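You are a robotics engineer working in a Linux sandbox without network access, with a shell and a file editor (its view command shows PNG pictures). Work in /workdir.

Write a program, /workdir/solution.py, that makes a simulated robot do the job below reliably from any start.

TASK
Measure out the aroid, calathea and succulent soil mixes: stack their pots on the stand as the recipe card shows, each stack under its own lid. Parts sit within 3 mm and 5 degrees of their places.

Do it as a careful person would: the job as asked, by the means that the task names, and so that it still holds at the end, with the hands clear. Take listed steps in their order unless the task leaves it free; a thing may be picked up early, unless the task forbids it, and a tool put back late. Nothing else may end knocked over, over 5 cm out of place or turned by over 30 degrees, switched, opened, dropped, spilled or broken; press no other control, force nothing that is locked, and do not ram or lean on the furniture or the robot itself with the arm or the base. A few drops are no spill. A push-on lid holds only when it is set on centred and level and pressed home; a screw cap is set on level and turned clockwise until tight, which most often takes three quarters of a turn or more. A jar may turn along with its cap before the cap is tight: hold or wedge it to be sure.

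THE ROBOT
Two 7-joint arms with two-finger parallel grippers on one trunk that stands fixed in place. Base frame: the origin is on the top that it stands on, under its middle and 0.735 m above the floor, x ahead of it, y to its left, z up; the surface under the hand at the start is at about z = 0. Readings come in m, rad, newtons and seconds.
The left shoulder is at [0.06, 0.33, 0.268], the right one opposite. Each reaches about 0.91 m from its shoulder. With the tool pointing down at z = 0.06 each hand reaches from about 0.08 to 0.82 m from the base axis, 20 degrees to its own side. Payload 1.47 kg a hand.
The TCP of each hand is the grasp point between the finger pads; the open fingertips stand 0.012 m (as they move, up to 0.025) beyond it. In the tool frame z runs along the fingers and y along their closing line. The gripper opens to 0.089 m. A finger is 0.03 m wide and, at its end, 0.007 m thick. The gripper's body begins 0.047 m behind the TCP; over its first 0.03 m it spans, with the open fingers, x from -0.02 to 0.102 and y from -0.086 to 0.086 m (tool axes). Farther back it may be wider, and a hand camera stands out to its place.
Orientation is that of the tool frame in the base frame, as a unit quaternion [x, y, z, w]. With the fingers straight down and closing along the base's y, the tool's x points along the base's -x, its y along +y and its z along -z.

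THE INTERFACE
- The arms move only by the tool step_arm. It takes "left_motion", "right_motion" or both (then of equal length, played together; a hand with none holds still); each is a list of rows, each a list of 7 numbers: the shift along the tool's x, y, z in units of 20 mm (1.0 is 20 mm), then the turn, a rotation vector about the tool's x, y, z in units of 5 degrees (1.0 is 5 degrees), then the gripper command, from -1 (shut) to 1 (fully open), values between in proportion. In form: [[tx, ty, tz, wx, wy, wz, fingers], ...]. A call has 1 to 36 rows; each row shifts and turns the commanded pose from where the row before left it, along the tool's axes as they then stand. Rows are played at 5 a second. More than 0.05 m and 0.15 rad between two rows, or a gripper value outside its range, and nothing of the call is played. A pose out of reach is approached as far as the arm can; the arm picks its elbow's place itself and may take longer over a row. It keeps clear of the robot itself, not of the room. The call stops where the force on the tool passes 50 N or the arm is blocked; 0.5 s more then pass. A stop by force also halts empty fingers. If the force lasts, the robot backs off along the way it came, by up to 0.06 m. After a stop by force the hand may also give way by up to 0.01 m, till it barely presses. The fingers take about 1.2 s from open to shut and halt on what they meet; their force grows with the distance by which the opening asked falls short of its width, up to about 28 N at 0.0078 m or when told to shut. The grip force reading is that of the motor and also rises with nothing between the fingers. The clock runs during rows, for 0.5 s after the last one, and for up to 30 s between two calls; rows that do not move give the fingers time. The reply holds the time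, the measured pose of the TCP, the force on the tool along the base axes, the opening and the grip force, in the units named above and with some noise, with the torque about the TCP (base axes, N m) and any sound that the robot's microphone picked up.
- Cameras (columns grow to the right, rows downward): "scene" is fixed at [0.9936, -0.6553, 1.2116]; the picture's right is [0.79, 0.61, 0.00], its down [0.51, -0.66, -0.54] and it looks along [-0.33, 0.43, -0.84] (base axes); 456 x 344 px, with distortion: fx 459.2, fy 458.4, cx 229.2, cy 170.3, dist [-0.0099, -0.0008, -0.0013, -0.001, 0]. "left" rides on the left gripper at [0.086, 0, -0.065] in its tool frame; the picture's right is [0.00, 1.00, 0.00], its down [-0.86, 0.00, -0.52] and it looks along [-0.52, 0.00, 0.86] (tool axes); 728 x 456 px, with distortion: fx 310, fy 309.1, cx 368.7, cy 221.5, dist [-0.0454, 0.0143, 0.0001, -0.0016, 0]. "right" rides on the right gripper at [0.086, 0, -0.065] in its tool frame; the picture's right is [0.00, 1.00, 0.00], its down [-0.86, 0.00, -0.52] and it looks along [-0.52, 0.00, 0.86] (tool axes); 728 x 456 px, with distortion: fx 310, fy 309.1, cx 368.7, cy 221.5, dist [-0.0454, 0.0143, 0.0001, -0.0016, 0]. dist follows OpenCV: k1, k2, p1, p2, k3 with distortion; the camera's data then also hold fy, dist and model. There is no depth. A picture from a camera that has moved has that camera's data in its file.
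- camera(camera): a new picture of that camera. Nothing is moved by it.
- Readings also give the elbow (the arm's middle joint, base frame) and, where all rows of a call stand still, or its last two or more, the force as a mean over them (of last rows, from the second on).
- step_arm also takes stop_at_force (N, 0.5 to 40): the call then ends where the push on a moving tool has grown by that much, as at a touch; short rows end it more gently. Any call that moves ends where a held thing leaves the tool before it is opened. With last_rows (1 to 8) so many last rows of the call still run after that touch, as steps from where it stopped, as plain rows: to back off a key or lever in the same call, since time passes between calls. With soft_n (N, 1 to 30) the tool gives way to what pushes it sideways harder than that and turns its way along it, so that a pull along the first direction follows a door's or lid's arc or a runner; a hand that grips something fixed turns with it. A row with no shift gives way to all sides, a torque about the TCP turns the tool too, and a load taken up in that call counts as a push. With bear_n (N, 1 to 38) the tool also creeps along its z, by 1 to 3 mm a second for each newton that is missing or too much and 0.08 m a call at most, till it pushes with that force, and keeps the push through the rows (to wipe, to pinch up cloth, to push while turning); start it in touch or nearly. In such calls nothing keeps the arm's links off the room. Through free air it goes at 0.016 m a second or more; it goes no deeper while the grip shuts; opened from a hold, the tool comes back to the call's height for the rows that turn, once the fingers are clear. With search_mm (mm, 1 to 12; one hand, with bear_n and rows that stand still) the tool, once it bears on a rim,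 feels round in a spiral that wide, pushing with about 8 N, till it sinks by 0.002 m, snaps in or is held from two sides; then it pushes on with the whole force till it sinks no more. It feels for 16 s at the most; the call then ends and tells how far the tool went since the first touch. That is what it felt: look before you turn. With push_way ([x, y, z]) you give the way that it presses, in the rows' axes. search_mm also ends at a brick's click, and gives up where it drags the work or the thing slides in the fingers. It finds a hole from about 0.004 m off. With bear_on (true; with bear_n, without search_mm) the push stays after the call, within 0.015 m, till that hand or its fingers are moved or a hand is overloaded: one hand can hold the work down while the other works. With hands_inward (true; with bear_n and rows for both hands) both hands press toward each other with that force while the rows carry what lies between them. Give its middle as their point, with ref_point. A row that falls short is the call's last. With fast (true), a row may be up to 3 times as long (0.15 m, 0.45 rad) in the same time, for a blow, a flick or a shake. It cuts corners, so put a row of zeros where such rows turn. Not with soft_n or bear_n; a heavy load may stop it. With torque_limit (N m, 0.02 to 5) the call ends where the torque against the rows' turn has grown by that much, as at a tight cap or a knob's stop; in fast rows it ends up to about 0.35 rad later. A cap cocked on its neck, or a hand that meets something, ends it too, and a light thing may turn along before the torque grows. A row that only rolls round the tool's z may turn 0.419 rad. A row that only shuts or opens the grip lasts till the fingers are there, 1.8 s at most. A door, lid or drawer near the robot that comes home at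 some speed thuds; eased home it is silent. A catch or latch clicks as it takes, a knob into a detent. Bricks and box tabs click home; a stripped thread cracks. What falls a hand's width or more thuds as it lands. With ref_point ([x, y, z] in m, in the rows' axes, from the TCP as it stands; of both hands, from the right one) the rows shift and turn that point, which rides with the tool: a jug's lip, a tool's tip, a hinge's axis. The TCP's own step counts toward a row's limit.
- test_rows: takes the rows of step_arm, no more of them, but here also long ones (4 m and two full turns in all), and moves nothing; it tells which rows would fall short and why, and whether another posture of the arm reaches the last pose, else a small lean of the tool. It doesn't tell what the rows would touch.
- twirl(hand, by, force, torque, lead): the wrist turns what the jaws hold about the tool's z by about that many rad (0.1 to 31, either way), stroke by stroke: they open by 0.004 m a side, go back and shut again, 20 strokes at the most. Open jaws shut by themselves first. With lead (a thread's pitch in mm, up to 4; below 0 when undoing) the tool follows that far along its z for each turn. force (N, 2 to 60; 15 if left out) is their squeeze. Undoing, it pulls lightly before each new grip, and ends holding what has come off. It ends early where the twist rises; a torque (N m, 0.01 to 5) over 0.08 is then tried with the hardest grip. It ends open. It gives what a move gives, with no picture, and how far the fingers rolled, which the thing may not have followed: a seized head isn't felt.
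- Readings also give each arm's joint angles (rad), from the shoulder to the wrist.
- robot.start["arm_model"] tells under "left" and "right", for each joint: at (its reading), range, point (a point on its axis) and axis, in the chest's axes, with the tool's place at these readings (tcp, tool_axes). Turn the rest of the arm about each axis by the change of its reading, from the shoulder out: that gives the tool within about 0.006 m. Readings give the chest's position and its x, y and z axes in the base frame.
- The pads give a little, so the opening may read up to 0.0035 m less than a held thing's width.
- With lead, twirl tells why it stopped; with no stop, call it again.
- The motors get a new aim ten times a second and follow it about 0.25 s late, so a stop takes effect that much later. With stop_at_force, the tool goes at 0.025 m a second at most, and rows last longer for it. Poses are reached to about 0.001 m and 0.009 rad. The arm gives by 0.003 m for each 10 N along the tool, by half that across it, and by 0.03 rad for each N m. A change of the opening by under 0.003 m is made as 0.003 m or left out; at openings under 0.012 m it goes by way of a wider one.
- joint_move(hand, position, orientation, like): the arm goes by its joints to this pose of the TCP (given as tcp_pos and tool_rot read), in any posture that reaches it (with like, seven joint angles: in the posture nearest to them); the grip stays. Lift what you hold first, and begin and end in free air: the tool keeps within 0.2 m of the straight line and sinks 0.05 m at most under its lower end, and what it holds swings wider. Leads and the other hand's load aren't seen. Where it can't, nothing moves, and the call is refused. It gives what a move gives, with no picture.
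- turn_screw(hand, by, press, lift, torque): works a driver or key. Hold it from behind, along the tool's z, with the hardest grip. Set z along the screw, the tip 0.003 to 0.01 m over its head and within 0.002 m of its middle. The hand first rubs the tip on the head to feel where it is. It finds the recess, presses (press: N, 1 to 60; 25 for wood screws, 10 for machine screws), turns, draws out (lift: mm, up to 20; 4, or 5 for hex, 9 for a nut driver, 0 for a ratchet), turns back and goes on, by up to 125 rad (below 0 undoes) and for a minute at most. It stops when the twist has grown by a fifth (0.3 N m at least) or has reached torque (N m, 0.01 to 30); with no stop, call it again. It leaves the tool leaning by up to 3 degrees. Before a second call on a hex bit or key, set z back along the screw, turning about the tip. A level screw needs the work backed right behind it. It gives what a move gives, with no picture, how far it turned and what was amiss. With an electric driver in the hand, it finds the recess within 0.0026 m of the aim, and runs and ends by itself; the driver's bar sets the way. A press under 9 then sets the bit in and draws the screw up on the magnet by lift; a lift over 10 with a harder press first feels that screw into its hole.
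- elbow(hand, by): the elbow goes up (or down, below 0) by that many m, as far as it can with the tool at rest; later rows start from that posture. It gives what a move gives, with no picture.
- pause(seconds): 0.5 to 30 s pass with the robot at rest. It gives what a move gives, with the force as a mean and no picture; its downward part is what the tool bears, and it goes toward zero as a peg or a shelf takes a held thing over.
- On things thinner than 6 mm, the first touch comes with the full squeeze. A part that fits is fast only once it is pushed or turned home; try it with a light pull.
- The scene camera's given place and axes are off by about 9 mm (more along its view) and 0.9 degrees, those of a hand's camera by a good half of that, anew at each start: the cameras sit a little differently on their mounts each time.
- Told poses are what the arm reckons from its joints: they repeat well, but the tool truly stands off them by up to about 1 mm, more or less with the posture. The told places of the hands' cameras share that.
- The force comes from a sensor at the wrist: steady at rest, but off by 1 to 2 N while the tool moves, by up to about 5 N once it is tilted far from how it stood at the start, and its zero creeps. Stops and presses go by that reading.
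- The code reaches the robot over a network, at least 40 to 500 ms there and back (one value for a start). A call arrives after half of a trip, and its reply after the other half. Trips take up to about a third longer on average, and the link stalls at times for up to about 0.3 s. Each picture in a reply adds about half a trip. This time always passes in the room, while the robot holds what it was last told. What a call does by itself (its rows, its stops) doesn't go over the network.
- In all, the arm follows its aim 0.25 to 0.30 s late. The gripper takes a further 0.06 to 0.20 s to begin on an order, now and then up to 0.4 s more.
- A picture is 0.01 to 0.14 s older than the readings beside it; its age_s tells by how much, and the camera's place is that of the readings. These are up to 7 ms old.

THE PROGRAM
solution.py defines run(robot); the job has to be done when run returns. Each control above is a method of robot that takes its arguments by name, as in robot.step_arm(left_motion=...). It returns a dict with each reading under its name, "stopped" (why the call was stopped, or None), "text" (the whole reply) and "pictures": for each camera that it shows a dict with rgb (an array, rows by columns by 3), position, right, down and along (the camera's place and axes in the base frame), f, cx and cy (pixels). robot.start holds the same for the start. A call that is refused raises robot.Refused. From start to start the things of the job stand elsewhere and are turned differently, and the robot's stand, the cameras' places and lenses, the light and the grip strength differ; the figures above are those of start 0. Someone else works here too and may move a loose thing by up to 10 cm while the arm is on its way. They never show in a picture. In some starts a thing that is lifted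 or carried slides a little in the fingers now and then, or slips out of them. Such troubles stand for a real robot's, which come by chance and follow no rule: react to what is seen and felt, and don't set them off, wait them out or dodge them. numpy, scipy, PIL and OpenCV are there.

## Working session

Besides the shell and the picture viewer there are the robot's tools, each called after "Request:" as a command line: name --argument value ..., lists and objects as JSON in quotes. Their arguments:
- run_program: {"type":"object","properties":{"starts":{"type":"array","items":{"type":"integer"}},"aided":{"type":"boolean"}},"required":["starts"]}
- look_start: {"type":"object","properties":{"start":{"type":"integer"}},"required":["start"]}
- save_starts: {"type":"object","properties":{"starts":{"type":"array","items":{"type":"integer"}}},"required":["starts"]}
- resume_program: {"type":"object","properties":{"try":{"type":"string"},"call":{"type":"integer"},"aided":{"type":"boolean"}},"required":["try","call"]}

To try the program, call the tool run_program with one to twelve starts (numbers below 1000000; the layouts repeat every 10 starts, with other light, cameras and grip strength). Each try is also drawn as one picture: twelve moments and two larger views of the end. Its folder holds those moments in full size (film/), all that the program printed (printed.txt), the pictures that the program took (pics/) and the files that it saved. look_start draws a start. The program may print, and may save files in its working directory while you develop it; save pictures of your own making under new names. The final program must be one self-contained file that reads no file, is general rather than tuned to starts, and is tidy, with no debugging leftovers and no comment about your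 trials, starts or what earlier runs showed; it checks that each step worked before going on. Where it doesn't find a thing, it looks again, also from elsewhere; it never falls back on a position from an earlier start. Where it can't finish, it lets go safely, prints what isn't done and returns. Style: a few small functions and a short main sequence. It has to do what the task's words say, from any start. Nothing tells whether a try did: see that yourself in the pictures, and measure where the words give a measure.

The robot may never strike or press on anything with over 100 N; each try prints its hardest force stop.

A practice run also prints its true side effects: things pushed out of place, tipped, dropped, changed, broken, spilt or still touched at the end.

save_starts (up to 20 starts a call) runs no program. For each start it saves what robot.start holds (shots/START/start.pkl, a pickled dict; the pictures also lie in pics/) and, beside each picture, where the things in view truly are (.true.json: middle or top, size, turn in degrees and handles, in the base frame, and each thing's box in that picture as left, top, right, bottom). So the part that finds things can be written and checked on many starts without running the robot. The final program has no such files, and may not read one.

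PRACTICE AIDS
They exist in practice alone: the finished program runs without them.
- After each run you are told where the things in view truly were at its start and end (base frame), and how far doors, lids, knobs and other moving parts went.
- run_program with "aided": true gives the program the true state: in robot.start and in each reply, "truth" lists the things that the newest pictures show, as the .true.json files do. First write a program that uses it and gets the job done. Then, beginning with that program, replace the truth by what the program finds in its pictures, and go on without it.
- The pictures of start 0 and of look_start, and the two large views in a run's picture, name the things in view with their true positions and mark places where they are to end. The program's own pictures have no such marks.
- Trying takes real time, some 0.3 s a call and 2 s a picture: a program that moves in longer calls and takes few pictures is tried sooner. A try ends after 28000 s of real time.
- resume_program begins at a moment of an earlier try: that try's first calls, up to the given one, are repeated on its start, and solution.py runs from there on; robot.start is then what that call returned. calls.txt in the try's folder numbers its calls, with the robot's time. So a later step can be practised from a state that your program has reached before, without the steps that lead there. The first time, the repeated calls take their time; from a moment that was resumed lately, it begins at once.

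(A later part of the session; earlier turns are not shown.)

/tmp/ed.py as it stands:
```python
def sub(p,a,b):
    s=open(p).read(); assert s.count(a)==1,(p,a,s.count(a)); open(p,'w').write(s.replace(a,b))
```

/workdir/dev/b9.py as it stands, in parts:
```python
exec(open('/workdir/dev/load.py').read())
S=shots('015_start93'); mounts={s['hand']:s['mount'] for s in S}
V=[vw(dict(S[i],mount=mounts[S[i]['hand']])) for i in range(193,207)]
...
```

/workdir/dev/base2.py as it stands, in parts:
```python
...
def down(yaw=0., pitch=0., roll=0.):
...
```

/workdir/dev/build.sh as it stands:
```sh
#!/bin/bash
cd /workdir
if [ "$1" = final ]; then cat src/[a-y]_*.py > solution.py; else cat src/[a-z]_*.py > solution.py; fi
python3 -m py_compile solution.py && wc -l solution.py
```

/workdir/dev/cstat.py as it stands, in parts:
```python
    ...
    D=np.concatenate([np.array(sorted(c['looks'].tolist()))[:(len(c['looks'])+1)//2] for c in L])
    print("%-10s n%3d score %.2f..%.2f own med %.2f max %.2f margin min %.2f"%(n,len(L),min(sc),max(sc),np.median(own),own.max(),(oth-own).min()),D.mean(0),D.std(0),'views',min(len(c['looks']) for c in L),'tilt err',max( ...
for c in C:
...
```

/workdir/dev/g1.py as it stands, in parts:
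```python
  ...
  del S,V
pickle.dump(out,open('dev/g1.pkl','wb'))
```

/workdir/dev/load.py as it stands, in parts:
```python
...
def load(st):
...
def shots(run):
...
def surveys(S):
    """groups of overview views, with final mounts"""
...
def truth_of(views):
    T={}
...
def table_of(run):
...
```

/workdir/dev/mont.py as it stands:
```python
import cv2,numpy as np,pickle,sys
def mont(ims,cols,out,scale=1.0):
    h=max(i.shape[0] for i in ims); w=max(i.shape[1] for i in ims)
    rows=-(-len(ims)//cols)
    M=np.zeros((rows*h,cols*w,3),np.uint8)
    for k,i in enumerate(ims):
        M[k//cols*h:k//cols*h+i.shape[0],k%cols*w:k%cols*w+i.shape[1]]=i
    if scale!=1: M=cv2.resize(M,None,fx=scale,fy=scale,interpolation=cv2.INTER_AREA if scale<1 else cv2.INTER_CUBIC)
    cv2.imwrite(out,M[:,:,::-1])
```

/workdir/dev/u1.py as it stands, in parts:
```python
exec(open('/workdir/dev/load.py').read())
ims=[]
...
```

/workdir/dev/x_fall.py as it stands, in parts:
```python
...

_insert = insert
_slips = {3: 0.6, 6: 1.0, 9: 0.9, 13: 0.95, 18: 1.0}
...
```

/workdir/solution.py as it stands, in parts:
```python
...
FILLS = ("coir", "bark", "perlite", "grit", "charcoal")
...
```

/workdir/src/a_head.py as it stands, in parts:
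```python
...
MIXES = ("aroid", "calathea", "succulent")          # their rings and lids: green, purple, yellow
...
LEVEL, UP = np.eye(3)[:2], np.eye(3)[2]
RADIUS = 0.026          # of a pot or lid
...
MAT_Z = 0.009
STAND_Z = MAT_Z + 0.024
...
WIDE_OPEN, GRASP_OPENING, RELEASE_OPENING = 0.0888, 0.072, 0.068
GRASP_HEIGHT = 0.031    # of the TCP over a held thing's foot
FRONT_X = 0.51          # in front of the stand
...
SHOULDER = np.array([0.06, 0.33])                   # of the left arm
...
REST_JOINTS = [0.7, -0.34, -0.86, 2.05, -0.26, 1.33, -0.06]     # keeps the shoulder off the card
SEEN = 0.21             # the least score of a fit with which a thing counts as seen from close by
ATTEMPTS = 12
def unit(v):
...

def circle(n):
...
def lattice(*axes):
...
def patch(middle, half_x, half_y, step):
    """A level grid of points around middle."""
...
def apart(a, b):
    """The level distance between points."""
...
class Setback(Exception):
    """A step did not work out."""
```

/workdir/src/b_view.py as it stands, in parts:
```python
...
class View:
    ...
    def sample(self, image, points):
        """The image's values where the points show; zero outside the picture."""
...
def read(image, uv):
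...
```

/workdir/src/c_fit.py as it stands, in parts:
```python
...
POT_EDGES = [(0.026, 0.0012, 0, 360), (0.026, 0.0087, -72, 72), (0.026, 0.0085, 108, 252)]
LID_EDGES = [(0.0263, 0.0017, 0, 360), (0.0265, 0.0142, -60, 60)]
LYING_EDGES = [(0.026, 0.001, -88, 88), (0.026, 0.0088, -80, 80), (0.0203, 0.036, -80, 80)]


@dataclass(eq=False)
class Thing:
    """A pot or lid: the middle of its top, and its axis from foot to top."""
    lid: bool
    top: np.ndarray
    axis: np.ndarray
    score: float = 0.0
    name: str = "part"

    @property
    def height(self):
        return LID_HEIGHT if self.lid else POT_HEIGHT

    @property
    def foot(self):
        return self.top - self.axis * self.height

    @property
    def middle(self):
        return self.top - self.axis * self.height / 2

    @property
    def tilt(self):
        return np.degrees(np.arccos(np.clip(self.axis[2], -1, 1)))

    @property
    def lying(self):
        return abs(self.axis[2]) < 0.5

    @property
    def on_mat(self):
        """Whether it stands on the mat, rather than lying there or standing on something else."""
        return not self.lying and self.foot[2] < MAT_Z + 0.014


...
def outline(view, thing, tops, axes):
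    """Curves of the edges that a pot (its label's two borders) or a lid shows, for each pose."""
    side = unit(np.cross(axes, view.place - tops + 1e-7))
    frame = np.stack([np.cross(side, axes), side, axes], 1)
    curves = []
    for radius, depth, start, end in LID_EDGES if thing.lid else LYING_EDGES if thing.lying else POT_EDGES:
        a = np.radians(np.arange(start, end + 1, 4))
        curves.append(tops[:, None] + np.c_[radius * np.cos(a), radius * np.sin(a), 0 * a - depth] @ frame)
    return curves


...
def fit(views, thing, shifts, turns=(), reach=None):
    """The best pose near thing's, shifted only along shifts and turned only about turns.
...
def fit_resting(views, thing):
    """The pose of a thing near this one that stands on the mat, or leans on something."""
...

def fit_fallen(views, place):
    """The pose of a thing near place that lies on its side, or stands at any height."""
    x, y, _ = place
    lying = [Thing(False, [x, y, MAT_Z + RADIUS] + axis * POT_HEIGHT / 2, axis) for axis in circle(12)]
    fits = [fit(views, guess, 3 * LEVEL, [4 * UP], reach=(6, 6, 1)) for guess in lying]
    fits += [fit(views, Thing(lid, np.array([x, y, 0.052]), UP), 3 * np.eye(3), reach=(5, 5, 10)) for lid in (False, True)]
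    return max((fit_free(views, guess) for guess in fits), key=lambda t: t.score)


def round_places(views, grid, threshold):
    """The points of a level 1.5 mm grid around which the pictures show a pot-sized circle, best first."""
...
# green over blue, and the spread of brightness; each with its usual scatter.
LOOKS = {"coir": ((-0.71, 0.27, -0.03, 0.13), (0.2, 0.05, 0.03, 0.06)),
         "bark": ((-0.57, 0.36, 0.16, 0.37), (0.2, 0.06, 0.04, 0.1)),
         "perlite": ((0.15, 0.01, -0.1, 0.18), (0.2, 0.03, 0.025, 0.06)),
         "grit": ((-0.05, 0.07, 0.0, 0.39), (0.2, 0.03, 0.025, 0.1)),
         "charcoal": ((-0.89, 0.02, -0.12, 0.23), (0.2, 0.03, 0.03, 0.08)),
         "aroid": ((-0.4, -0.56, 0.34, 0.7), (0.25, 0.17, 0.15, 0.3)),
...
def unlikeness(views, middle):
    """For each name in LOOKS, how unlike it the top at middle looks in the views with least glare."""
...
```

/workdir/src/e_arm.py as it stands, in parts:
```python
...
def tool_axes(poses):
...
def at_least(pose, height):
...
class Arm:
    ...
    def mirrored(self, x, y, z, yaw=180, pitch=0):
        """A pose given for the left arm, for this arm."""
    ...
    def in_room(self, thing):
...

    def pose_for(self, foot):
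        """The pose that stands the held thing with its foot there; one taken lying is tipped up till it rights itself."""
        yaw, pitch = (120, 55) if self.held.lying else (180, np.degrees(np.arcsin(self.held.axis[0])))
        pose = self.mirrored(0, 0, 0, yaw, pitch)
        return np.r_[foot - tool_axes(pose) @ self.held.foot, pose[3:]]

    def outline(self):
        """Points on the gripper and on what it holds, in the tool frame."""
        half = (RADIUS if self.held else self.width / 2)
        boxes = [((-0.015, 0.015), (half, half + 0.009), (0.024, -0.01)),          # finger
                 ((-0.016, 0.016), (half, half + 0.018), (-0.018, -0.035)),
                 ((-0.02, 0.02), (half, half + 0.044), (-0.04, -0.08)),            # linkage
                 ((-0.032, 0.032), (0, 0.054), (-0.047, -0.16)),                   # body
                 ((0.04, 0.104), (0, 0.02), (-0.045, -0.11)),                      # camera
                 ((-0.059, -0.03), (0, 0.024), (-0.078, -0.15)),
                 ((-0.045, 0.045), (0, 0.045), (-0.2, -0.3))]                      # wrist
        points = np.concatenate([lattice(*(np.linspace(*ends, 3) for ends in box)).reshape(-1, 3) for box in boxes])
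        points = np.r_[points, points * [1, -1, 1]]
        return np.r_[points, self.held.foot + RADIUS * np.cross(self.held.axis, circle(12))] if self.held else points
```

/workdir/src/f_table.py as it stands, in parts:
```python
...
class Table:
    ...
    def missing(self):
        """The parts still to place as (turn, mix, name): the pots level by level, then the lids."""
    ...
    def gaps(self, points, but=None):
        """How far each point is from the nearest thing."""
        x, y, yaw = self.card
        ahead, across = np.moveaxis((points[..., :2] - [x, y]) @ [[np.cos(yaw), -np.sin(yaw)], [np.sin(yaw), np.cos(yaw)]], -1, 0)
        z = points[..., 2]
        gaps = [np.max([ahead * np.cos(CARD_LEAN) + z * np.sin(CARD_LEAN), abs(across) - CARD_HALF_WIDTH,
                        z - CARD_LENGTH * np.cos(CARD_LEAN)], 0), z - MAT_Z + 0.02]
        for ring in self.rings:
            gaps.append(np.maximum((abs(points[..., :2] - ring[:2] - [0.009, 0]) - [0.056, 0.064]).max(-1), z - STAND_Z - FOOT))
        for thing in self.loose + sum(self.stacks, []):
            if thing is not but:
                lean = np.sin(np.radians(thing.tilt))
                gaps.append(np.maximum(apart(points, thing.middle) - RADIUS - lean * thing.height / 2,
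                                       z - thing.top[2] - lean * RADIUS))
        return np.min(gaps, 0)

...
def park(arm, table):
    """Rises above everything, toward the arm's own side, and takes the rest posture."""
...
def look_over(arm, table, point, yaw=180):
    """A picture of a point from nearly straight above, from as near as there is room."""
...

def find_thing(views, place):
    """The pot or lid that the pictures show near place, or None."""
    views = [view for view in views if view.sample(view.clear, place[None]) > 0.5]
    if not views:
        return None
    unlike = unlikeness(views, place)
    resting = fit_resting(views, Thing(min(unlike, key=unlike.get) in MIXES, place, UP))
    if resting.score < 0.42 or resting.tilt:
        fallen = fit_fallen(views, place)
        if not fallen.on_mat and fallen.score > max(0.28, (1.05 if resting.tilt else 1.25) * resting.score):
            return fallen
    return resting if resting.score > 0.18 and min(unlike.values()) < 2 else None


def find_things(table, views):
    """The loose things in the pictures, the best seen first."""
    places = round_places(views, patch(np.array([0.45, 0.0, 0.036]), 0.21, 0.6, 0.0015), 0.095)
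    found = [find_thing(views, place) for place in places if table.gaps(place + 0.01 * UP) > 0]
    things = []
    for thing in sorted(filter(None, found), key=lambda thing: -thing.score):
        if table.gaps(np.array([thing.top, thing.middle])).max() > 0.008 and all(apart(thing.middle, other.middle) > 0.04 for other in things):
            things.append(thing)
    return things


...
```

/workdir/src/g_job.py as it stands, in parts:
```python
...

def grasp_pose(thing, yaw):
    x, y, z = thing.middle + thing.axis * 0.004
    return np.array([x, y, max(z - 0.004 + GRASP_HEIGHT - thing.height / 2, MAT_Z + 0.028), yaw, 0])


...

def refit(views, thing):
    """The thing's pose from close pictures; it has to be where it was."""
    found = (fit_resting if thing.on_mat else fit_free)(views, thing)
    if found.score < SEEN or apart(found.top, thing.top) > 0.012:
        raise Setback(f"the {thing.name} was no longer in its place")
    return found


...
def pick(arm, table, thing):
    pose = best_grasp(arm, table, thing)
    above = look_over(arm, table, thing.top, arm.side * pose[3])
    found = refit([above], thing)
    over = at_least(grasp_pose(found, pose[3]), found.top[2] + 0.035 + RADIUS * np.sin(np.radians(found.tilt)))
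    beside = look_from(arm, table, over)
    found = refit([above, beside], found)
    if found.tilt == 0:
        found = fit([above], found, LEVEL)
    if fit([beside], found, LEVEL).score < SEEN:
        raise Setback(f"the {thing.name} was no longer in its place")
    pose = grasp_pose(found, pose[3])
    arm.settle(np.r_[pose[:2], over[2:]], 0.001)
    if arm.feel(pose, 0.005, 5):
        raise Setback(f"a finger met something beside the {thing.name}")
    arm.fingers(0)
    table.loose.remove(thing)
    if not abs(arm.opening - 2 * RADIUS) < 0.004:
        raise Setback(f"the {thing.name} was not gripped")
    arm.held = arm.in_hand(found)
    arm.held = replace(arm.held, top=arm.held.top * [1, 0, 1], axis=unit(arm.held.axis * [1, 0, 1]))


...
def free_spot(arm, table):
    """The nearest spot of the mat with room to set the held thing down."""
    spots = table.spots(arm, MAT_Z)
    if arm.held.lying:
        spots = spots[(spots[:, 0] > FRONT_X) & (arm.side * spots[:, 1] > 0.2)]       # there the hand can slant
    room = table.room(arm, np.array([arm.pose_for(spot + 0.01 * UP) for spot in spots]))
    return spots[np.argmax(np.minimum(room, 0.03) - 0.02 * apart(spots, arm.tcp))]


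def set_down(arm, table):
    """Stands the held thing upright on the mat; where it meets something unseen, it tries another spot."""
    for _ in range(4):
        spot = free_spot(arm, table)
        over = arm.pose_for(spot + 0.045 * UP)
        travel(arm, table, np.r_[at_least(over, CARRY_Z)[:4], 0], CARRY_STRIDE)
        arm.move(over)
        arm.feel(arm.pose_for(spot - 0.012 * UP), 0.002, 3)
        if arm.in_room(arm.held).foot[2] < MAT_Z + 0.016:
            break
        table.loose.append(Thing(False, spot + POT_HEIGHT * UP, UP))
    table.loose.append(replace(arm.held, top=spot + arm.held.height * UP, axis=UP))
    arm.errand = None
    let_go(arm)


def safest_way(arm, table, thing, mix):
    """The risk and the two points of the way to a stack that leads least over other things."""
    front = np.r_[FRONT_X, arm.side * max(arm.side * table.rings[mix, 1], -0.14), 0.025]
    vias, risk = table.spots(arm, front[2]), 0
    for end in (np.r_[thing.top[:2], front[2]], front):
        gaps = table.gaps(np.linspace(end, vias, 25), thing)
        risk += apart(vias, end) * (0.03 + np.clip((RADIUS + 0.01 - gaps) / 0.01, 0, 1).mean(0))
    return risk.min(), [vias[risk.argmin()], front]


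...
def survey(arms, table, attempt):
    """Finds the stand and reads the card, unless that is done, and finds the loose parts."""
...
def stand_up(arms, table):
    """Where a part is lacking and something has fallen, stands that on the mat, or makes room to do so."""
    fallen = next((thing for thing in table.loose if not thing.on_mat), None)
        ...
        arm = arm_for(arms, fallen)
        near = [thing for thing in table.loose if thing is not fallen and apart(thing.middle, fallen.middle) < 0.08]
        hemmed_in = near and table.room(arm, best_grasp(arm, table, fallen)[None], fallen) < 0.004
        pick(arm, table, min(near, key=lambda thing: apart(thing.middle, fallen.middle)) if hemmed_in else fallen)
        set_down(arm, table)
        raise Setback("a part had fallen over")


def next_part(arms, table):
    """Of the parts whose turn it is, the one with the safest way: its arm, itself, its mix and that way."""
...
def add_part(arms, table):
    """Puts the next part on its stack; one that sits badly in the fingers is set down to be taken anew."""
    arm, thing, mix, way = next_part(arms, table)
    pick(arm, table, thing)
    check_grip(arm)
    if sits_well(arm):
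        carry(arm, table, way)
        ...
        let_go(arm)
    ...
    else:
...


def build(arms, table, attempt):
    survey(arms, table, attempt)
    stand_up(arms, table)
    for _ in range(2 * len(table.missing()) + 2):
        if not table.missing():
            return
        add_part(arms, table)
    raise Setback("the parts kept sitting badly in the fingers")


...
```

View /workdir/v/a.png

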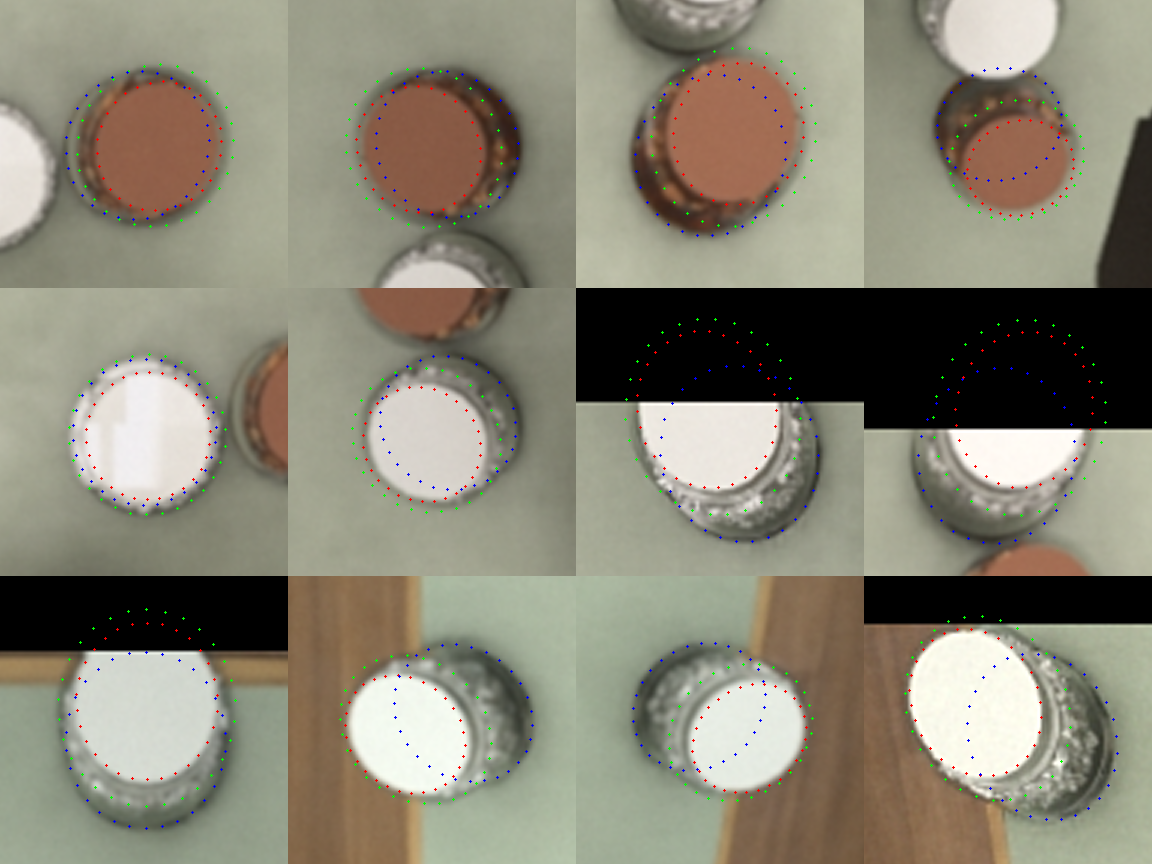

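```bash
cd /workdir; python3 - <<'EOF'
exec(open('/tmp/ed.py').read())
G='src/g_job.py'; E='src/e_arm.py'; C='src/c_fit.py'; F='src/f_table.py'
sub(C,'''(0.0203, 0.036, -80, 80)]
''','''(0.0203, 0.036, -80, 80)]
UPTURNED_EDGES = [(0.0203, 0.036, 0, 360), (0.026, 0.0, -72, 72)]
''')
sub(C,'''    @property
    def on_mat(self):
        """Whether it stands on the mat, rather than lying there or standing on something else."""
        return not self.lying and self.foot[2] < MAT_Z + 0.014
''','''    @property
    def upturned(self):
        return self.axis[2] <= -0.5

    @property
    def on_mat(self):
        """Whether it stands on the mat, rather than lying there or standing on something else."""
        return self.tilt < 60 and self.foot[2] < MAT_Z + 0.014

    @property
    def heights(self):
        """Of its lowest and its highest point."""
        half = abs(self.axis[2]) * self.height / 2 + np.linalg.norm(self.axis[:2]) * RADIUS
        return self.middle[2] - half, self.middle[2] + half

    @property
    def edges(self):
        return LID_EDGES if self.lid else LYING_EDGES if self.lying else UPTURNED_EDGES if self.upturned else POT_EDGES
''')
sub(C,"in LID_EDGES if thing.lid else LYING_EDGES if thing.lying else POT_EDGES:","in thing.edges:")
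sub(C,'''    """The pose of a thing near place that lies on its side, or stands at any height."""''','''    """The pose of a thing near place that lies on its side, or stands at any height, even upside down."""''')
sub(C,'''    fits += [fit(views, Thing(lid, np.array([x, y, 0.052]), UP), 3 * np.eye(3), reach=(5, 5, 10)) for lid in (False, True)]
''','''    standing = [Thing(lid, np.array([x, y, z]), way * UP) for lid, z, way in ((True, 0.052, 1), (False, 0.052, 1), (False, 0.022, -1))]
    fits += [fit(views, guess, 3 * np.eye(3), reach=(5, 5, 10)) for guess in standing]
''')
sub(F,'''                lean = np.sin(np.radians(thing.tilt))
                gaps.append(np.maximum(apart(points, thing.middle) - RADIUS - lean * thing.height / 2,
                                       z - thing.top[2] - lean * RADIUS))
''','''                beside = apart(points, thing.middle) - RADIUS - apart(thing.top, thing.middle)
                gaps.append(np.maximum(beside, z - thing.heights[1]))
''')
sub(E,'''        """The pose that stands the held thing with its foot there; one taken lying is tipped up till it rights itself."""
        yaw, pitch = (120, 55) if self.held.lying else (180, np.degrees(np.arcsin(self.held.axis[0])))
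''','''        """The pose that stands the held thing with its foot there.

        One that was lying is tipped up till it rights itself; one that was upside down comes to lie."""
        yaw, pitch = (120, 55) if self.tips() else (180, np.degrees(np.arcsin(self.held.axis[0])))
''')
sub(E,'''    def pose_for(self, foot):''','''    def tips(self):
        """Whether the held thing is so far from upright that the hand cannot stand it straight."""
        return self.held.tilt < 140

    def pose_for(self, foot):''')
s=open(G).read()
a=s.index('def grasp_pose('); b=s.index('def refit(')
s=s[:a]+'''def grasp_pose(thing, yaw, pitch):
    x, y, z = thing.middle + thing.axis * 0.004
    return np.array([x, y, max(z - 0.004 + GRASP_HEIGHT - thing.height / 2, MAT_Z + 0.028), yaw, pitch])


def best_grasp(arm, table, thing):
    """The grasp with most room, and that room; the hand slants only to get room or to turn the thing over.

    A leaning thing is taken across its lean, a lying one with its top toward the camera."""
    arm.width = GRASP_OPENING
    outward = np.degrees(np.arctan2(arm.side * thing.top[1] - SHOULDER[1], thing.top[0] - SHOULDER[0]))
    lean, yaws = arm.side * np.degrees(np.arctan2(thing.axis[1], thing.axis[0])), np.arange(60, 301, 15)
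    if 5 < thing.tilt < 170:
        yaws = (lean + np.array([180] if thing.lying else [0, 180]) + 30) % 360 - 30
    yaws, pitches = lattice(yaws, [-15, -25] if thing.upturned else [0, -15, -25]).reshape(-1, 2).T
    poses = np.array([grasp_pose(thing, arm.side * yaw, pitch) for yaw, pitch in zip(yaws, pitches)])
    room = table.room(arm, poses, thing)
    merit = np.minimum(room, np.where(pitches, 0.002, 0.02)) + 2e-5 * (pitches - abs(yaws - 180))
    best = np.argmax(merit - (abs(yaws - 180 - outward) > 115))
    return poses[best], room[best]


'''+s[b:]
open(G,'w').write(s)
sub(G,'''    pose = best_grasp(arm, table, thing)
    above = look_over(arm, table, thing.top, arm.side * pose[3])
    found = refit([above], thing)
    over = at_least(grasp_pose(found, pose[3]), found.top[2] + 0.035 + RADIUS * np.sin(np.radians(found.tilt)))
''','''    pose, room = best_grasp(arm, table, thing)
    if room < -0.004:
        raise Setback(f"there was no room to grip the {thing.name}")
    above = look_over(arm, table, max(thing.top, thing.foot, key=lambda end: end[2]), arm.side * pose[3])
    found = refit([above], thing)
    over = at_least(grasp_pose(found, *pose[3:]), found.heights[1] + 0.035)
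''')
sub(G,"    pose = grasp_pose(found, pose[3])\n","    pose = grasp_pose(found, *pose[3:])\n")
sub(G,"    if arm.held.lying:\n","    if arm.tips():\n")
sub(G,"        if arm.in_room(arm.held).foot[2] < MAT_Z + 0.016:\n","        if arm.in_room(arm.held).heights[0] < MAT_Z + 0.012:\n")
sub(G,'''        near = [thing for thing in table.loose if thing is not fallen and apart(thing.middle, fallen.middle) < 0.08]
        hemmed_in = near and table.room(arm, best_grasp(arm, table, fallen)[None], fallen) < 0.004
        pick(arm, table, min(near, key=lambda thing: apart(thing.middle, fallen.middle)) if hemmed_in else fallen)
''','''        make_room(arm, table, fallen)
        pick(arm, table, fallen)
''')
sub(G,"stands that on the mat, or makes room to do so.","turns that toward upright for the next survey.")
sub(G,'''def safest_way(''','''def make_room(arm, table, thing):
    """Where the fingers would not fit around thing, sets its nearest neighbour aside."""
    near = [other for other in table.loose if other is not thing and apart(other.middle, thing.middle) < 0.08]
    if near and best_grasp(arm, table, thing)[1] < 0.001:
        pick(arm, table, min(near, key=lambda other: apart(other.middle, thing.middle)))
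        set_down(arm, table)


def safest_way(''')
sub(G,'''    arm, thing, mix, way = next_part(arms, table)
''','''    arm, thing, mix, way = next_part(arms, table)
    make_room(arm, table, thing)
''')
EOF
grep -n "lying" src/*.py | cut -c1-150
cat > dev/u2.py <<'EOF'
exec(open('/workdir/dev/load.py').read())
# for every true thing off the stand in the given surveys: resting and fallen fits
for run in sys.argv[1:]:
    run,ks=run.split(':'); S=shots(run); SS=surveys(S)
    for k in map(int,ks.split(',')):
        V=SS[k]; T=truth_of(V); tb=table_of(run)
        P=round_places(V, patch(np.array([0.45, 0.0, 0.036]), 0.21, 0.6, 0.0015), 0.095)
        for t in T:
            c=np.array(t['centre'],float)
            if c[2]<0 or (apart(tb.rings,c).min()<0.005 and t['tilt']<5): continue
            p=P[apart(P,c).argmin()]; vs=[v for v in V if v.sample(v.clear,p[None])>0.5]
            if t['tilt']<5 and 'perl' not in t['name'] and 'grit' not in t['name']: continue
            r=fit_resting(vs,Thing('lid' in t['name'],p,UP)); f=fit_fallen(vs,p); g=find_thing(V,p)
            print(run,k,t['name'][:8],t['tilt'],(c*1000).round(),'place off %.0f'%(apart(p,c)*1000),'rest %.2f/%.0f'%(r.score,r.tilt),'fallen %.2f/%.0f'%(f.score,f.tilt),((f.middle-c)*1000).round(),'->',g and (round(g.tilt),g.on_mat),flush=True)
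    del S,SS
EOF
timeout 560 python3 dev/u2.py 016_start91:3,4,-1 016_start96:-1,-3,-5 016_start98:-8,-7
```

```text
src/c_fit.py:37:    def lying(self):
src/c_fit.py:46:        """Whether it stands on the mat, rather than lying there or standing on something else."""
src/c_fit.py:57:        return LID_EDGES if self.lid else LYING_EDGES if self.lying else UPTURNED_EDGES if self.upturned else POT_EDGES
src/c_fit.py:100:    return fit(views, thing, np.eye(3), [UP] if thing.lying else LEVEL)
src/c_fit.py:118:    lying = [Thing(False, [x, y, MAT_Z + RADIUS] + axis * POT_HEIGHT / 2, axis) for axis in circle(12)]
src/c_fit.py:119:    fits = [fit(views, guess, 3 * LEVEL, [4 * UP], reach=(6, 6, 1)) for guess in lying]
src/e_arm.py:115:        One that was lying is tipped up till it rights itself; one that was upside down comes to lie."""
src/g_job.py:12:    A leaning thing is taken across its lean, a lying one with its top toward the camera."""
src/g_job.py:17:        yaws = (lean + np.array([180] if thing.lying else [0, 180]) + 30) % 360 - 30
016_start91 3 perlite  0 [508. 438.  27.] place off 2 rest 0.41/0 fallen 0.41/1 [ 1. -0. -0.] -> (0, np.True_)
016_start91 3 coco coi 180 [510.  33.  27.] place off 0 rest 0.36/0 fallen 0.55/180 [-0.  0. -2.] -> (180, np.False_)
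016_start91 3 perlite  0 [ 560. -107.   27.] place off 1 rest 0.47/0 fallen 0.47/1 [-0. -1. -0.] -> (0, np.True_)
016_start91 3 grit pot 0 [ 382. -238.   27.] place off 5 rest 0.46/0 fallen 0.46/1 [-1.  0.  0.] -> (0, np.True_)
016_start91 3 perlite  0 [ 384. -381.   27.] place off 4 rest 0.30/0 fallen 0.31/1 [-1.  1. -0.] -> (0, np.True_)
016_start91 4 perlite  0 [508. 438.  27.] place off 3 rest 0.40/0 fallen 0.41/1 [ 1.  1. -1.] -> (0, np.True_)
016_start91 4 coco coi 180 [549.  94.  27.] place off 1 rest 0.35/0 fallen 0.57/179 [ 1. -0. -2.] -> (179, np.False_)
016_start91 4 perlite  0 [ 560. -107.   27.] place off 1 rest 0.44/0 fallen 0.45/1 [-0. -0. -1.] -> (0, np.True_)
016_start91 4 grit pot 0 [ 382. -238.   27.] place off 4 rest 0.47/0 fallen 0.48/1 [-1. -0. -0.] -> (0, np.True_)
016_start91 4 perlite  0 [ 384. -381.   27.] place off 3 rest 0.29/0 fallen 0.30/2 [0. 1. 0.] -> (0, np.True_)
016_start91 -1 coco coi 89 [400. -76.  59.] place off 4 rest 0.27/9 fallen 0.32/4 [  0.  -0. -24.] -> (4, np.False_)
016_start91 -1 orchid b 180 [ 540. -175.   27.] place off 1 rest 0.32/22 fallen 0.50/180 [-1.  0. -2.] -> (180, np.False_)
016_start91 -1 perlite  180 [ 530. -118.   27.] place off 4 rest 0.33/19 fallen 0.61/179 [-1. -0. -2.] -> (179, np.False_)
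016_start91 -1 perlite  0 [ 384. -381.   27.] place off 3 rest 0.29/0 fallen 0.30/22 [-2. -2. -6.] -> (0, np.True_)
016_start96 -1 perlite  180 [ 636. -109.   27.] place off 2 rest 0.41/24 fallen 0.66/178 [ 1. -0. -2.] -> (178, np.False_)
016_start96 -3 perlite  180 [ 609. -106.   27.] place off 2 rest 0.34/21 fallen 0.64/179 [ 1. -0. -2.] -> (179, np.False_)
016_start96 -5 perlite  0 [549. 495.  27.] place off 3 rest 0.37/0 fallen 0.38/5 [ 4.  1. -2.] -> (0, np.True_)
016_start96 -5 perlite  0 [ 630. -179.   27.] place off 2 rest 0.35/0 fallen 0.36/1 [ 0.  0. -1.] -> (0, np.True_)
016_start96 -5 grit pot 0 [570.  35.  27.] place off 2 rest 0.52/0 fallen 0.52/0 [ 1.  0. -0.] -> (0, np.True_)
016_start96 -5 perlite  180 [ 589. -103.   27.] place off 1 rest 0.32/22 fallen 0.62/180 [ 1. -0. -2.] -> (180, np.False_)
016_start98 -8 perlite  89 [448.  99.  59.] place off 2 rest 0.23/38 fallen 0.30/19 [ 2. -1. -2.] -> (19, np.False_)
016_start98 -8 perlite  180 [ 445. -306.   27.] place off 2 rest 0.48/27 fallen 0.59/178 [ 1. -0. -1.] -> (178, np.False_)
016_start98 -7 perlite  0 [530.  94.  27.] place off 1 rest 0.45/0 fallen 0.45/0 [-0. -1. -0.] -> (0, np.True_)
016_start98 -7 perlite  180 [ 445. -306.   27.] place off 2 rest 0.49/27 fallen 0.61/175 [-0. -1. -2.] -> (175, np.False_)
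```

```bash
cd /workdir; sed -i 's/UPTURNED_EDGES = \[(0.0203, 0.036, 0, 360)/UPTURNED_EDGES = [(0.0203, 0.0345, 0, 360)/' src/c_fit.py; cat > dev/g2.py <<'EOF'
exec(open('/workdir/dev/load.py').read())
D=pickle.load(open('dev/g1.pkl','rb'))
S=shots('015_start93'); SS=surveys(S)
mat = patch(np.array([0.5, 0.03, MAT_Z]), 0.13, 0.36, 0.005)
for k,V in enumerate(SS):
    for t in truth_of(V):
        c=np.array(t['centre'],float)
        if apart(c,np.array([0.528,-0.367]))<0.01:
            middle=np.r_[c[:2],0.036]
            print(k,t['name'],t['tilt'],{n:round(float(x),2) for n,x in unlikeness(V,middle).items()})
            disc = (middle + circle(24)[:, None] * np.linspace(0.003, 0.014, 12)[:, None]).reshape(-1, 3)
            rec=[(v.sample(v.rgb,disc),np.median(v.sample(v.rgb, mat)[v.sample(v.clear, mat) > 0.99], 0),unit(v.place-middle)) for v in V if v.sample(v.clear, disc).min() > 0.99]
            D.append(dict(run='glare%d'%k,name='coir',rec=rec,top=c))
pickle.dump(D,open('dev/g2.pkl','wb'))
# table edge: rectified picture
V=SS[0]; g=patch(np.array([0.47,0,MAT_Z]),0.33,0.72,0.0012)
acc=sum(v.sample(v.rgb,g)*v.sample(v.clear,g)[...,None] for v in V)/np.maximum(sum(v.sample(v.clear,g) for v in V),1e-3)[...,None]
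im=np.clip(acc,0,255).astype(np.uint8).copy()
for x in (0.24,0.30,0.66,0.70): i=int((x-g[0,0,0])/0.0012); im[i,::4]=(255,0,0)
cv2.imwrite('v/a.png',im[...,::-1])
EOF
python3 dev/g2.py
```

```text
5 coco coir pot 0 {'coir': 1.04, 'bark': 2.25, 'perlite': 3.37, 'grit': 2.84, 'charcoal': 3.08, 'aroid': 2.27, 'calathea': 2.11, 'succulent': 2.4}
6 coco coir pot 0 {'coir': 0.73, 'bark': 2.13, 'perlite': 3.5, 'grit': 3.04, 'charcoal': 3.28, 'aroid': 2.32, 'calathea': 2.08, 'succulent': 2.36}
7 coco coir pot 0 {'coir': 0.18, 'bark': 2.27, 'perlite': 3.34, 'grit': 2.95, 'charcoal': 3.13, 'aroid': 2.32, 'calathea': 2.08, 'succulent': 2.34}
8 coco coir pot 0 {'coir': 2.24, 'bark': 2.64, 'perlite': 2.72, 'grit': 2.06, 'charcoal': 2.65, 'aroid': 2.1, 'calathea': 1.63, 'succulent': 2.31}
```

View /workdir/v/a.png

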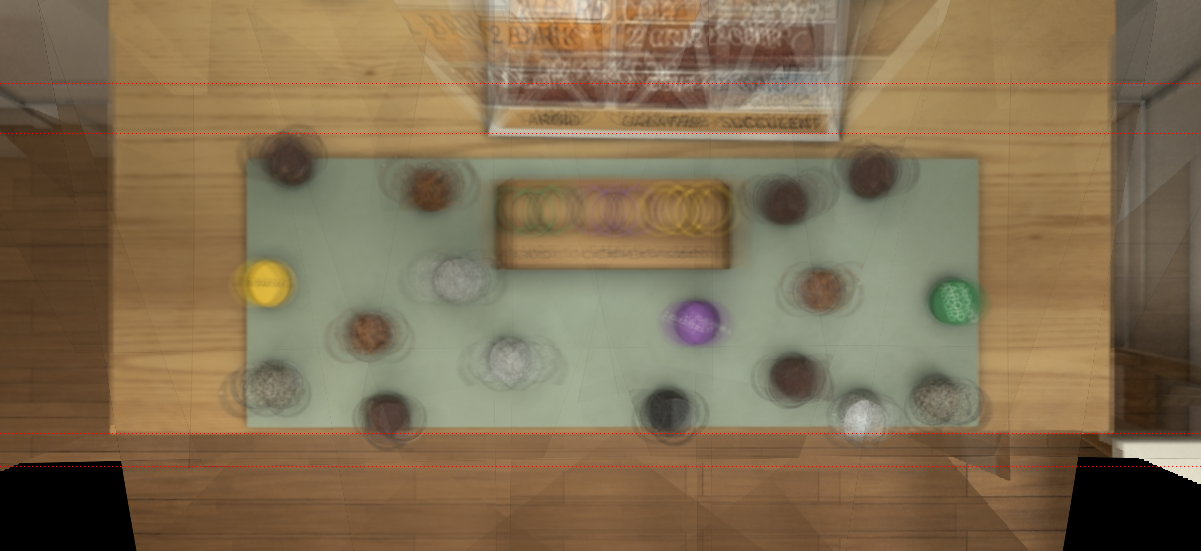

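```bash
cd /workdir; cat > dev/g3.py <<'EOF'
exec(open('/workdir/dev/load.py').read())
D=[d for d in pickle.load(open('dev/g2.pkl','rb')) if d['name'] in LOOKS]
N=list(LOOKS)
def feats(d,q,frac,minz=0.6):
    L=[]
    for px,g,dirn in d['rec']:
        if dirn[2]>minz:
            light=np.log(px+5); r,gg,b=np.percentile(light,q,0)-np.log(g+5)
            L.append([(r+gg+b)/3,r-gg,gg-b,np.ptp(np.percentile(light.mean(1),[15,85]))])
    return np.array(sorted(L)[:int(np.ceil(len(L)*frac))])
def ev(q,frac,looks=None,minz=0.6):
    F=[feats(d,q,frac,minz) for d in D]
    if looks is None:
        looks={}
        for n in N:
            X=np.concatenate([f for f,d in zip(F,D) if d['name']==n]); m=np.median(X,0)
            looks[n]=(m.round(2),np.array(LOOKS[n][1]))
    C=np.array([[np.log(1+(((f-looks[n][0])/looks[n][1])**2).sum(1)/4).mean() for n in N] for f in F])
    own=np.array([c[N.index(d['name'])] for c,d in zip(C,D)]); oth=np.array([np.delete(c,N.index(d['name'])).min() for c,d in zip(C,D)])
    print(q,frac,minz,'own max',np.sort(own[:-4])[-4:],'margin min',np.sort((oth-own)[:-4])[:5],'glare',own[-4:],oth[-4:],'nviews min',min(map(len,F)))
    return looks
ev(50,0.5,LOOKS)
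for q in (50,35,25):
    for frac in (0.5,0.34): L=ev(q,frac)
for mz in (0.5,0.4): ev(50,0.5,None,mz); ev(50,0.34,None,mz)
print({n:v[0].tolist() for n,v in ev(50,0.5).items()})
print([(np.round(r[2],2).tolist()) for r in D[-1]['rec']]); print(feats(D[-1],50,1,0)); print(feats(D[-1],25,1,0))
EOF
python3 dev/g3.py
```

```text
50 0.5 0.6 own max [1.23 1.26 1.3  1.38] margin min [0.23 0.34 0.34 0.4  0.49] glare [1.04 0.73 0.18 2.24] [2.11 2.08 2.08 1.63] nviews min 2
50 0.5 0.6 own max [1.14 1.16 1.17 1.3 ] margin min [0.39 0.44 0.47 0.53 0.55] glare [1.01 0.77 0.12 2.25] [1.88 1.93 1.96 1.51] nviews min 2
50 0.34 0.6 own max [1.32 1.46 1.54 1.69] margin min [-0.36  0.15  0.17  0.18  0.18] glare [1.01 0.77 0.12 2.26] [1.89 1.91 1.98 1.55] nviews min 2
35 0.5 0.6 own max [1.19 1.22 1.31 1.94] margin min [0.2  0.39 0.46 0.54 0.56] glare [1.   0.73 0.14 2.89] [2.07 1.91 2.07 2.01] nviews min 2
35 0.34 0.6 own max [1.46 1.51 1.55 1.69] margin min [-0.42  0.14  0.15  0.29  0.35] glare [1.   0.77 0.13 2.92] [1.99 1.82 1.93 1.99] nviews min 2
25 0.5 0.6 own max [1.14 1.16 1.25 1.95] margin min [0.27 0.35 0.46 0.57 0.58] glare [1.   0.73 0.14 3.11] [1.98 1.83 1.98 2.15] nviews min 2
25 0.34 0.6 own max [1.48 1.49 1.57 1.64] margin min [-0.45  0.05  0.12  0.14  0.25] glare [1.   0.73 0.13 3.12] [1.98 1.82 1.93 2.1 ] nviews min 2
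50 0.5 0.5 own max [1.14 1.16 1.17 1.3 ] margin min [0.39 0.44 0.47 0.53 0.55] glare [1.01 0.77 0.12 2.25] [1.88 1.93 1.96 1.51] nviews min 2
50 0.34 0.5 own max [1.3  1.32 1.46 1.69] margin min [0.16 0.18 0.18 0.18 0.24] glare [1.01 0.77 0.12 2.26] [1.89 1.91 1.98 1.55] nviews min 2
50 0.5 0.4 own max [1.14 1.16 1.17 1.3 ] margin min [0.39 0.44 0.47 0.53 0.55] glare [1.01 0.77 0.12 2.25] [1.88 1.93 1.96 1.51] nviews min 2
50 0.34 0.4 own max [1.3  1.32 1.46 1.69] margin min [0.16 0.18 0.18 0.18 0.24] glare [1.01 0.77 0.12 2.26] [1.89 1.91 1.98 1.55] nviews min 2
50 0.5 0.6 own max [1.14 1.16 1.17 1.3 ] margin min [0.39 0.44 0.47 0.53 0.55] glare [1.01 0.77 0.12 2.25] [1.88 1.93 1.96 1.51] nviews min 2
{'coir': [-0.74, 0.26, -0.04, 0.11], 'bark': [-0.61, 0.35, 0.14, 0.34], 'perlite': [0.16, 0.01, -0.11, 0.17], 'grit': [-0.03, 0.06, -0.0, 0.36], 'charcoal': [-0.9, 0.02, -0.13, 0.19], 'aroid': [-0.23, -0.33, 0.17, 0.8], 'calathea': [-0.07, 0.39, -0.68, 0.43], 'succulent': [-0.09, 0.19, 1.0, 0.16]}
[[0.21, -0.16, 0.96], [-0.08, -0.35, 0.93], [0.17, 0.61, 0.78], [-0.06, 0.74, 0.66], [-0.05, 0.34, 0.94], [0.01, 0.22, 0.98]]
[[-0.23  0.19 -0.07  0.38]
 [-0.21  0.16 -0.08  0.64]
 [-0.18  0.18 -0.07  0.04]
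 [-0.11  0.12 -0.12  0.83]
 [-0.1   0.15 -0.08  0.03]
 [-0.02  0.12 -0.1   0.57]]
[[-0.79  0.3  -0.02  0.64]
 [-0.61  0.26 -0.07  0.83]
 [-0.5   0.27 -0.05  0.57]
 [-0.42  0.21 -0.05  0.38]
 [-0.19  0.18 -0.07  0.04]
 [-0.11  0.15 -0.08  0.03]]
```

```bash
cd /workdir; python3 - <<'EOF'
exec(open('/tmp/ed.py').read())
G='src/g_job.py'; E='src/e_arm.py'; C='src/c_fit.py'; F='src/f_table.py'; A='src/a_head.py'
s=open(E).read()
a=s.index('    def tips(self)'); b=s.index('    def outline(self)')
s=s[:a]+'''    def slant(self):
        """The pitch that brings the held thing nearest to upright.

        Let go at that pitch, one that was lying rights itself, and one that was upside down comes to lie."""
        return np.clip(np.degrees(np.arctan2(self.held.axis[0], -self.held.axis[2])), -25, 55)

    def pose_for(self, foot):
        """The pose that stands the held thing with its foot there."""
        pose = self.mirrored(0, 0, 0, 120 if self.slant() > STEEP else 180, self.slant())
        return np.r_[foot - tool_axes(pose) @ self.held.foot, pose[3:]]

'''+s[b:]
open(E,'w').write(s)
sub(A,"SEEN = 0.21 ","STEEP = 35              # a pitch above this needs the hand turned sideways, on the arm's own side\nSEEN = 0.21 ")
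sub(G,'''    if arm.tips():
        spots = spots[(spots[:, 0] > FRONT_X) & (arm.side * spots[:, 1] > 0.2)]       # there the hand can slant
''','''    if arm.slant() > STEEP:
        spots = spots[(spots[:, 0] > FRONT_X) & (arm.side * spots[:, 1] > 0.2)]
''')
sub(C,'''def fit_fallen(views, place):''','''def fit_fallen(views, place, floor):''')
sub(C,"[x, y, MAT_Z + RADIUS] + axis","[x, y, floor + RADIUS] + axis")
sub(C,'"coir": ((-0.71, 0.27, -0.03, 0.13)','"coir": ((-0.74, 0.26, -0.04, 0.11)')
sub(C,'"bark": ((-0.57, 0.36, 0.16, 0.37)','"bark": ((-0.61, 0.35, 0.14, 0.34)')
sub(C,'"perlite": ((0.15, 0.01, -0.1, 0.18)','"perlite": ((0.16, 0.01, -0.11, 0.17)')
sub(C,'"grit": ((-0.05, 0.07, 0.0, 0.39)','"grit": ((-0.03, 0.06, 0.0, 0.36)')
sub(C,'"charcoal": ((-0.89, 0.02, -0.12, 0.23)','"charcoal": ((-0.9, 0.02, -0.13, 0.19)')
sub(F,"def find_thing(views, place):","def find_thing(table, views, place):")
sub(F,'''    resting = fit_resting(views, Thing(min(unlike, key=unlike.get) in MIXES, place, UP))
''','''    kinds = {name in MIXES for name in unlike if unlike[name] < min(unlike.values()) + 0.7}
    resting = max((fit_resting(views, Thing(lid, place, UP)) for lid in kinds), key=lambda thing: thing.score)
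''')
sub(F,"fallen = fit_fallen(views, place)","fallen = fit_fallen(views, place, STAND_Z if table.gaps(place) < 0 else MAT_Z)")
sub(F,"found = [find_thing(views, place) for","found = [find_thing(table, views, place) for")
sub(G,'''def build(arms, table, attempt):
    survey(arms, table, attempt)
    stand_up(arms, table)
    for _ in range(2 * len(table.missing()) + 2):
        if not table.missing():
            return
        add_part(arms, table)
    raise Setback("the parts kept sitting badly in the fingers")
''','''def review(arm, table):
    """Looks at the finished stacks once more, and forgets what is gone from them."""
    for stack in table.stacks:
        view = look_over(arm, table, stack[-1].top)
        while stack and fit([view], stack[-1], LEVEL, reach=(3, 3)).score < SEEN:
            stack.pop()
    park(arm, table)
    if table.missing():
        raise Setback("a stack had come apart")


def build(arms, table, attempt):
    survey(arms, table, attempt)
    stand_up(arms, table)
    for _ in range(len(table.missing()) + 8):
        if not table.missing():
            return review(arms[0], table)
        add_part(arms, table)
    raise Setback("the parts kept sitting badly in the fingers")
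''')
EOF
cat > /tmp/k.py <<'EOF'
exec(open('/workdir/dev/load.py').read())
D=[d for d in pickle.load(open('dev/g1.pkl','rb')) if d['name'] in LOOKS]
for lid in (0,1):
    m=[min(v for k,v in d['u0'].items() if (k in MIXES)!=lid)-min(v for k,v in d['u0'].items() if (k in MIXES)==lid) for d in D if (d['name'] in MIXES)==lid]
    print(lid,len(m),np.sort(m)[:8])
EOF
python3 /tmp/k.py; sed -i 's/f=fit_fallen(vs,p); g=find_thing(V,p)/f=fit_fallen(vs,p,STAND_Z if tb.gaps(p)<0 else MAT_Z); g=find_thing(tb,V,p)/' dev/u2.py;  timeout 500 python3 dev/u2.py 016_start91:-1 016_start98:-8 015_start93:8
```

```text
0 504 [0.75 0.75 0.83 0.85 0.86 0.87 0.87 0.93]
1 108 [2.9  3.22 3.25 3.36 3.43 3.44 3.46 3.48]
016_start91 -1 coco coi 89 [400. -76.  59.] place off 4 rest 0.27/9 fallen 0.47/90 [ 0.  0. -2.] -> (90, np.False_)
016_start91 -1 orchid b 180 [ 540. -175.   27.] place off 1 rest 0.32/22 fallen 0.51/179 [-1. -0. -0.] -> (179, np.False_)
016_start91 -1 perlite  180 [ 530. -118.   27.] place off 4 rest 0.33/19 fallen 0.62/179 [-1. -0. -0.] -> (179, np.False_)
016_start91 -1 perlite  0 [ 384. -381.   27.] place off 3 rest 0.29/0 fallen 0.30/22 [-2. -2. -6.] -> (0, np.True_)
016_start98 -8 perlite  89 [448.  99.  59.] place off 2 rest 0.23/38 fallen 0.46/90 [-0. -0. -1.] -> (90, np.False_)
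016_start98 -8 perlite  180 [ 445. -306.   27.] place off 2 rest 0.48/27 fallen 0.60/178 [ 1. -0.  0.] -> (178, np.False_)
015_start93 8 perlite  0 [526. 205.  27.] place off 2 rest 0.37/0 fallen 0.39/1 [-0.  0. -1.] -> (0, np.True_)
015_start93 8 perlite  0 [ 480. -175.   27.] place off 2 rest 0.33/0 fallen 0.37/1 [ 0.  1. -2.] -> (0, np.True_)
015_start93 8 grit pot 52 [484.  96.  37.] place off 4 rest 0.25/18 fallen 0.29/8 [ -3.   4. -21.] -> (18, np.True_)
015_start93 8 grit pot 0 [ 605. -331.   27.] place off 3 rest 0.50/0 fallen 0.51/1 [ 0. -0. -1.] -> (0, np.True_)
015_start93 8 perlite  0 [ 574. -111.   27.] place off 3 rest 0.37/0 fallen 0.43/1 [-0.  1. -2.] -> (0, np.True_)
```

```bash
cd /workdir; python3 - <<'EOF'
exec(open('/tmp/ed.py').read())
F='src/f_table.py'; X='dev/x_fall.py'
sub(F,'''    kinds = {name in MIXES for name in unlike if unlike[name] < min(unlike.values()) + 0.7}
    resting = max((fit_resting(views, Thing(lid, place, UP)) for lid in kinds), key=lambda thing: thing.score)
''','''    lid = min(map(unlike.get, MIXES)) + 1.4 < min(map(unlike.get, FILLS))
    resting = fit_resting(views, Thing(lid, place, UP))
''')
s=open(X).read()
open('dev/x_slip.py','w').write(s[s.index('_insert = insert'):])
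EOF
cat dev/x_slip.py; dev/build.sh; cat dev/x_slip.py >> solution.py; python3 -m py_compile solution.py; rm -rf runs/006_* runs/014_*; df -h /workdir | tail -1
```

```text
_insert = insert
_slips = {3: 0.6, 6: 1.0, 9: 0.9, 13: 0.95, 18: 1.0}
_n = [0]
ATTEMPTS = 20
def insert(arm, table, mix):
    _n[0] += 1
    if _n[0] in _slips:
        arm.errand, seat = (mix, arm.held), table.seat(arm, mix)
        over = arm.pose_for(seat + (FOOT + 0.016) * UP); up = at_least(arm.pose, over[2]); k = _slips[_n[0]]
        arm.move(up, stride=CARRY_STRIDE)
        P = line(up, up + k * (over - up), CARRY_STRIDE)
        if len(P) > 2: arm.play(P[:-2])
        arm.width = 0.062; arm.play(P[-2:]); arm.play(np.tile(arm.pose, (2, 1))); arm.fingers(0)
        v = arm.look(); T = _SH[-1]["truth"] or []
        _log("TESTSLIP", k, arm.held.name, seat * 1000, "opening %.1f" % (arm.opening * 1000))
        raise Setback("test slip")
    return _insert(arm, table, mix)
1100 solution.py
/dev/vda        252G  8.4G   73G  11% /
```

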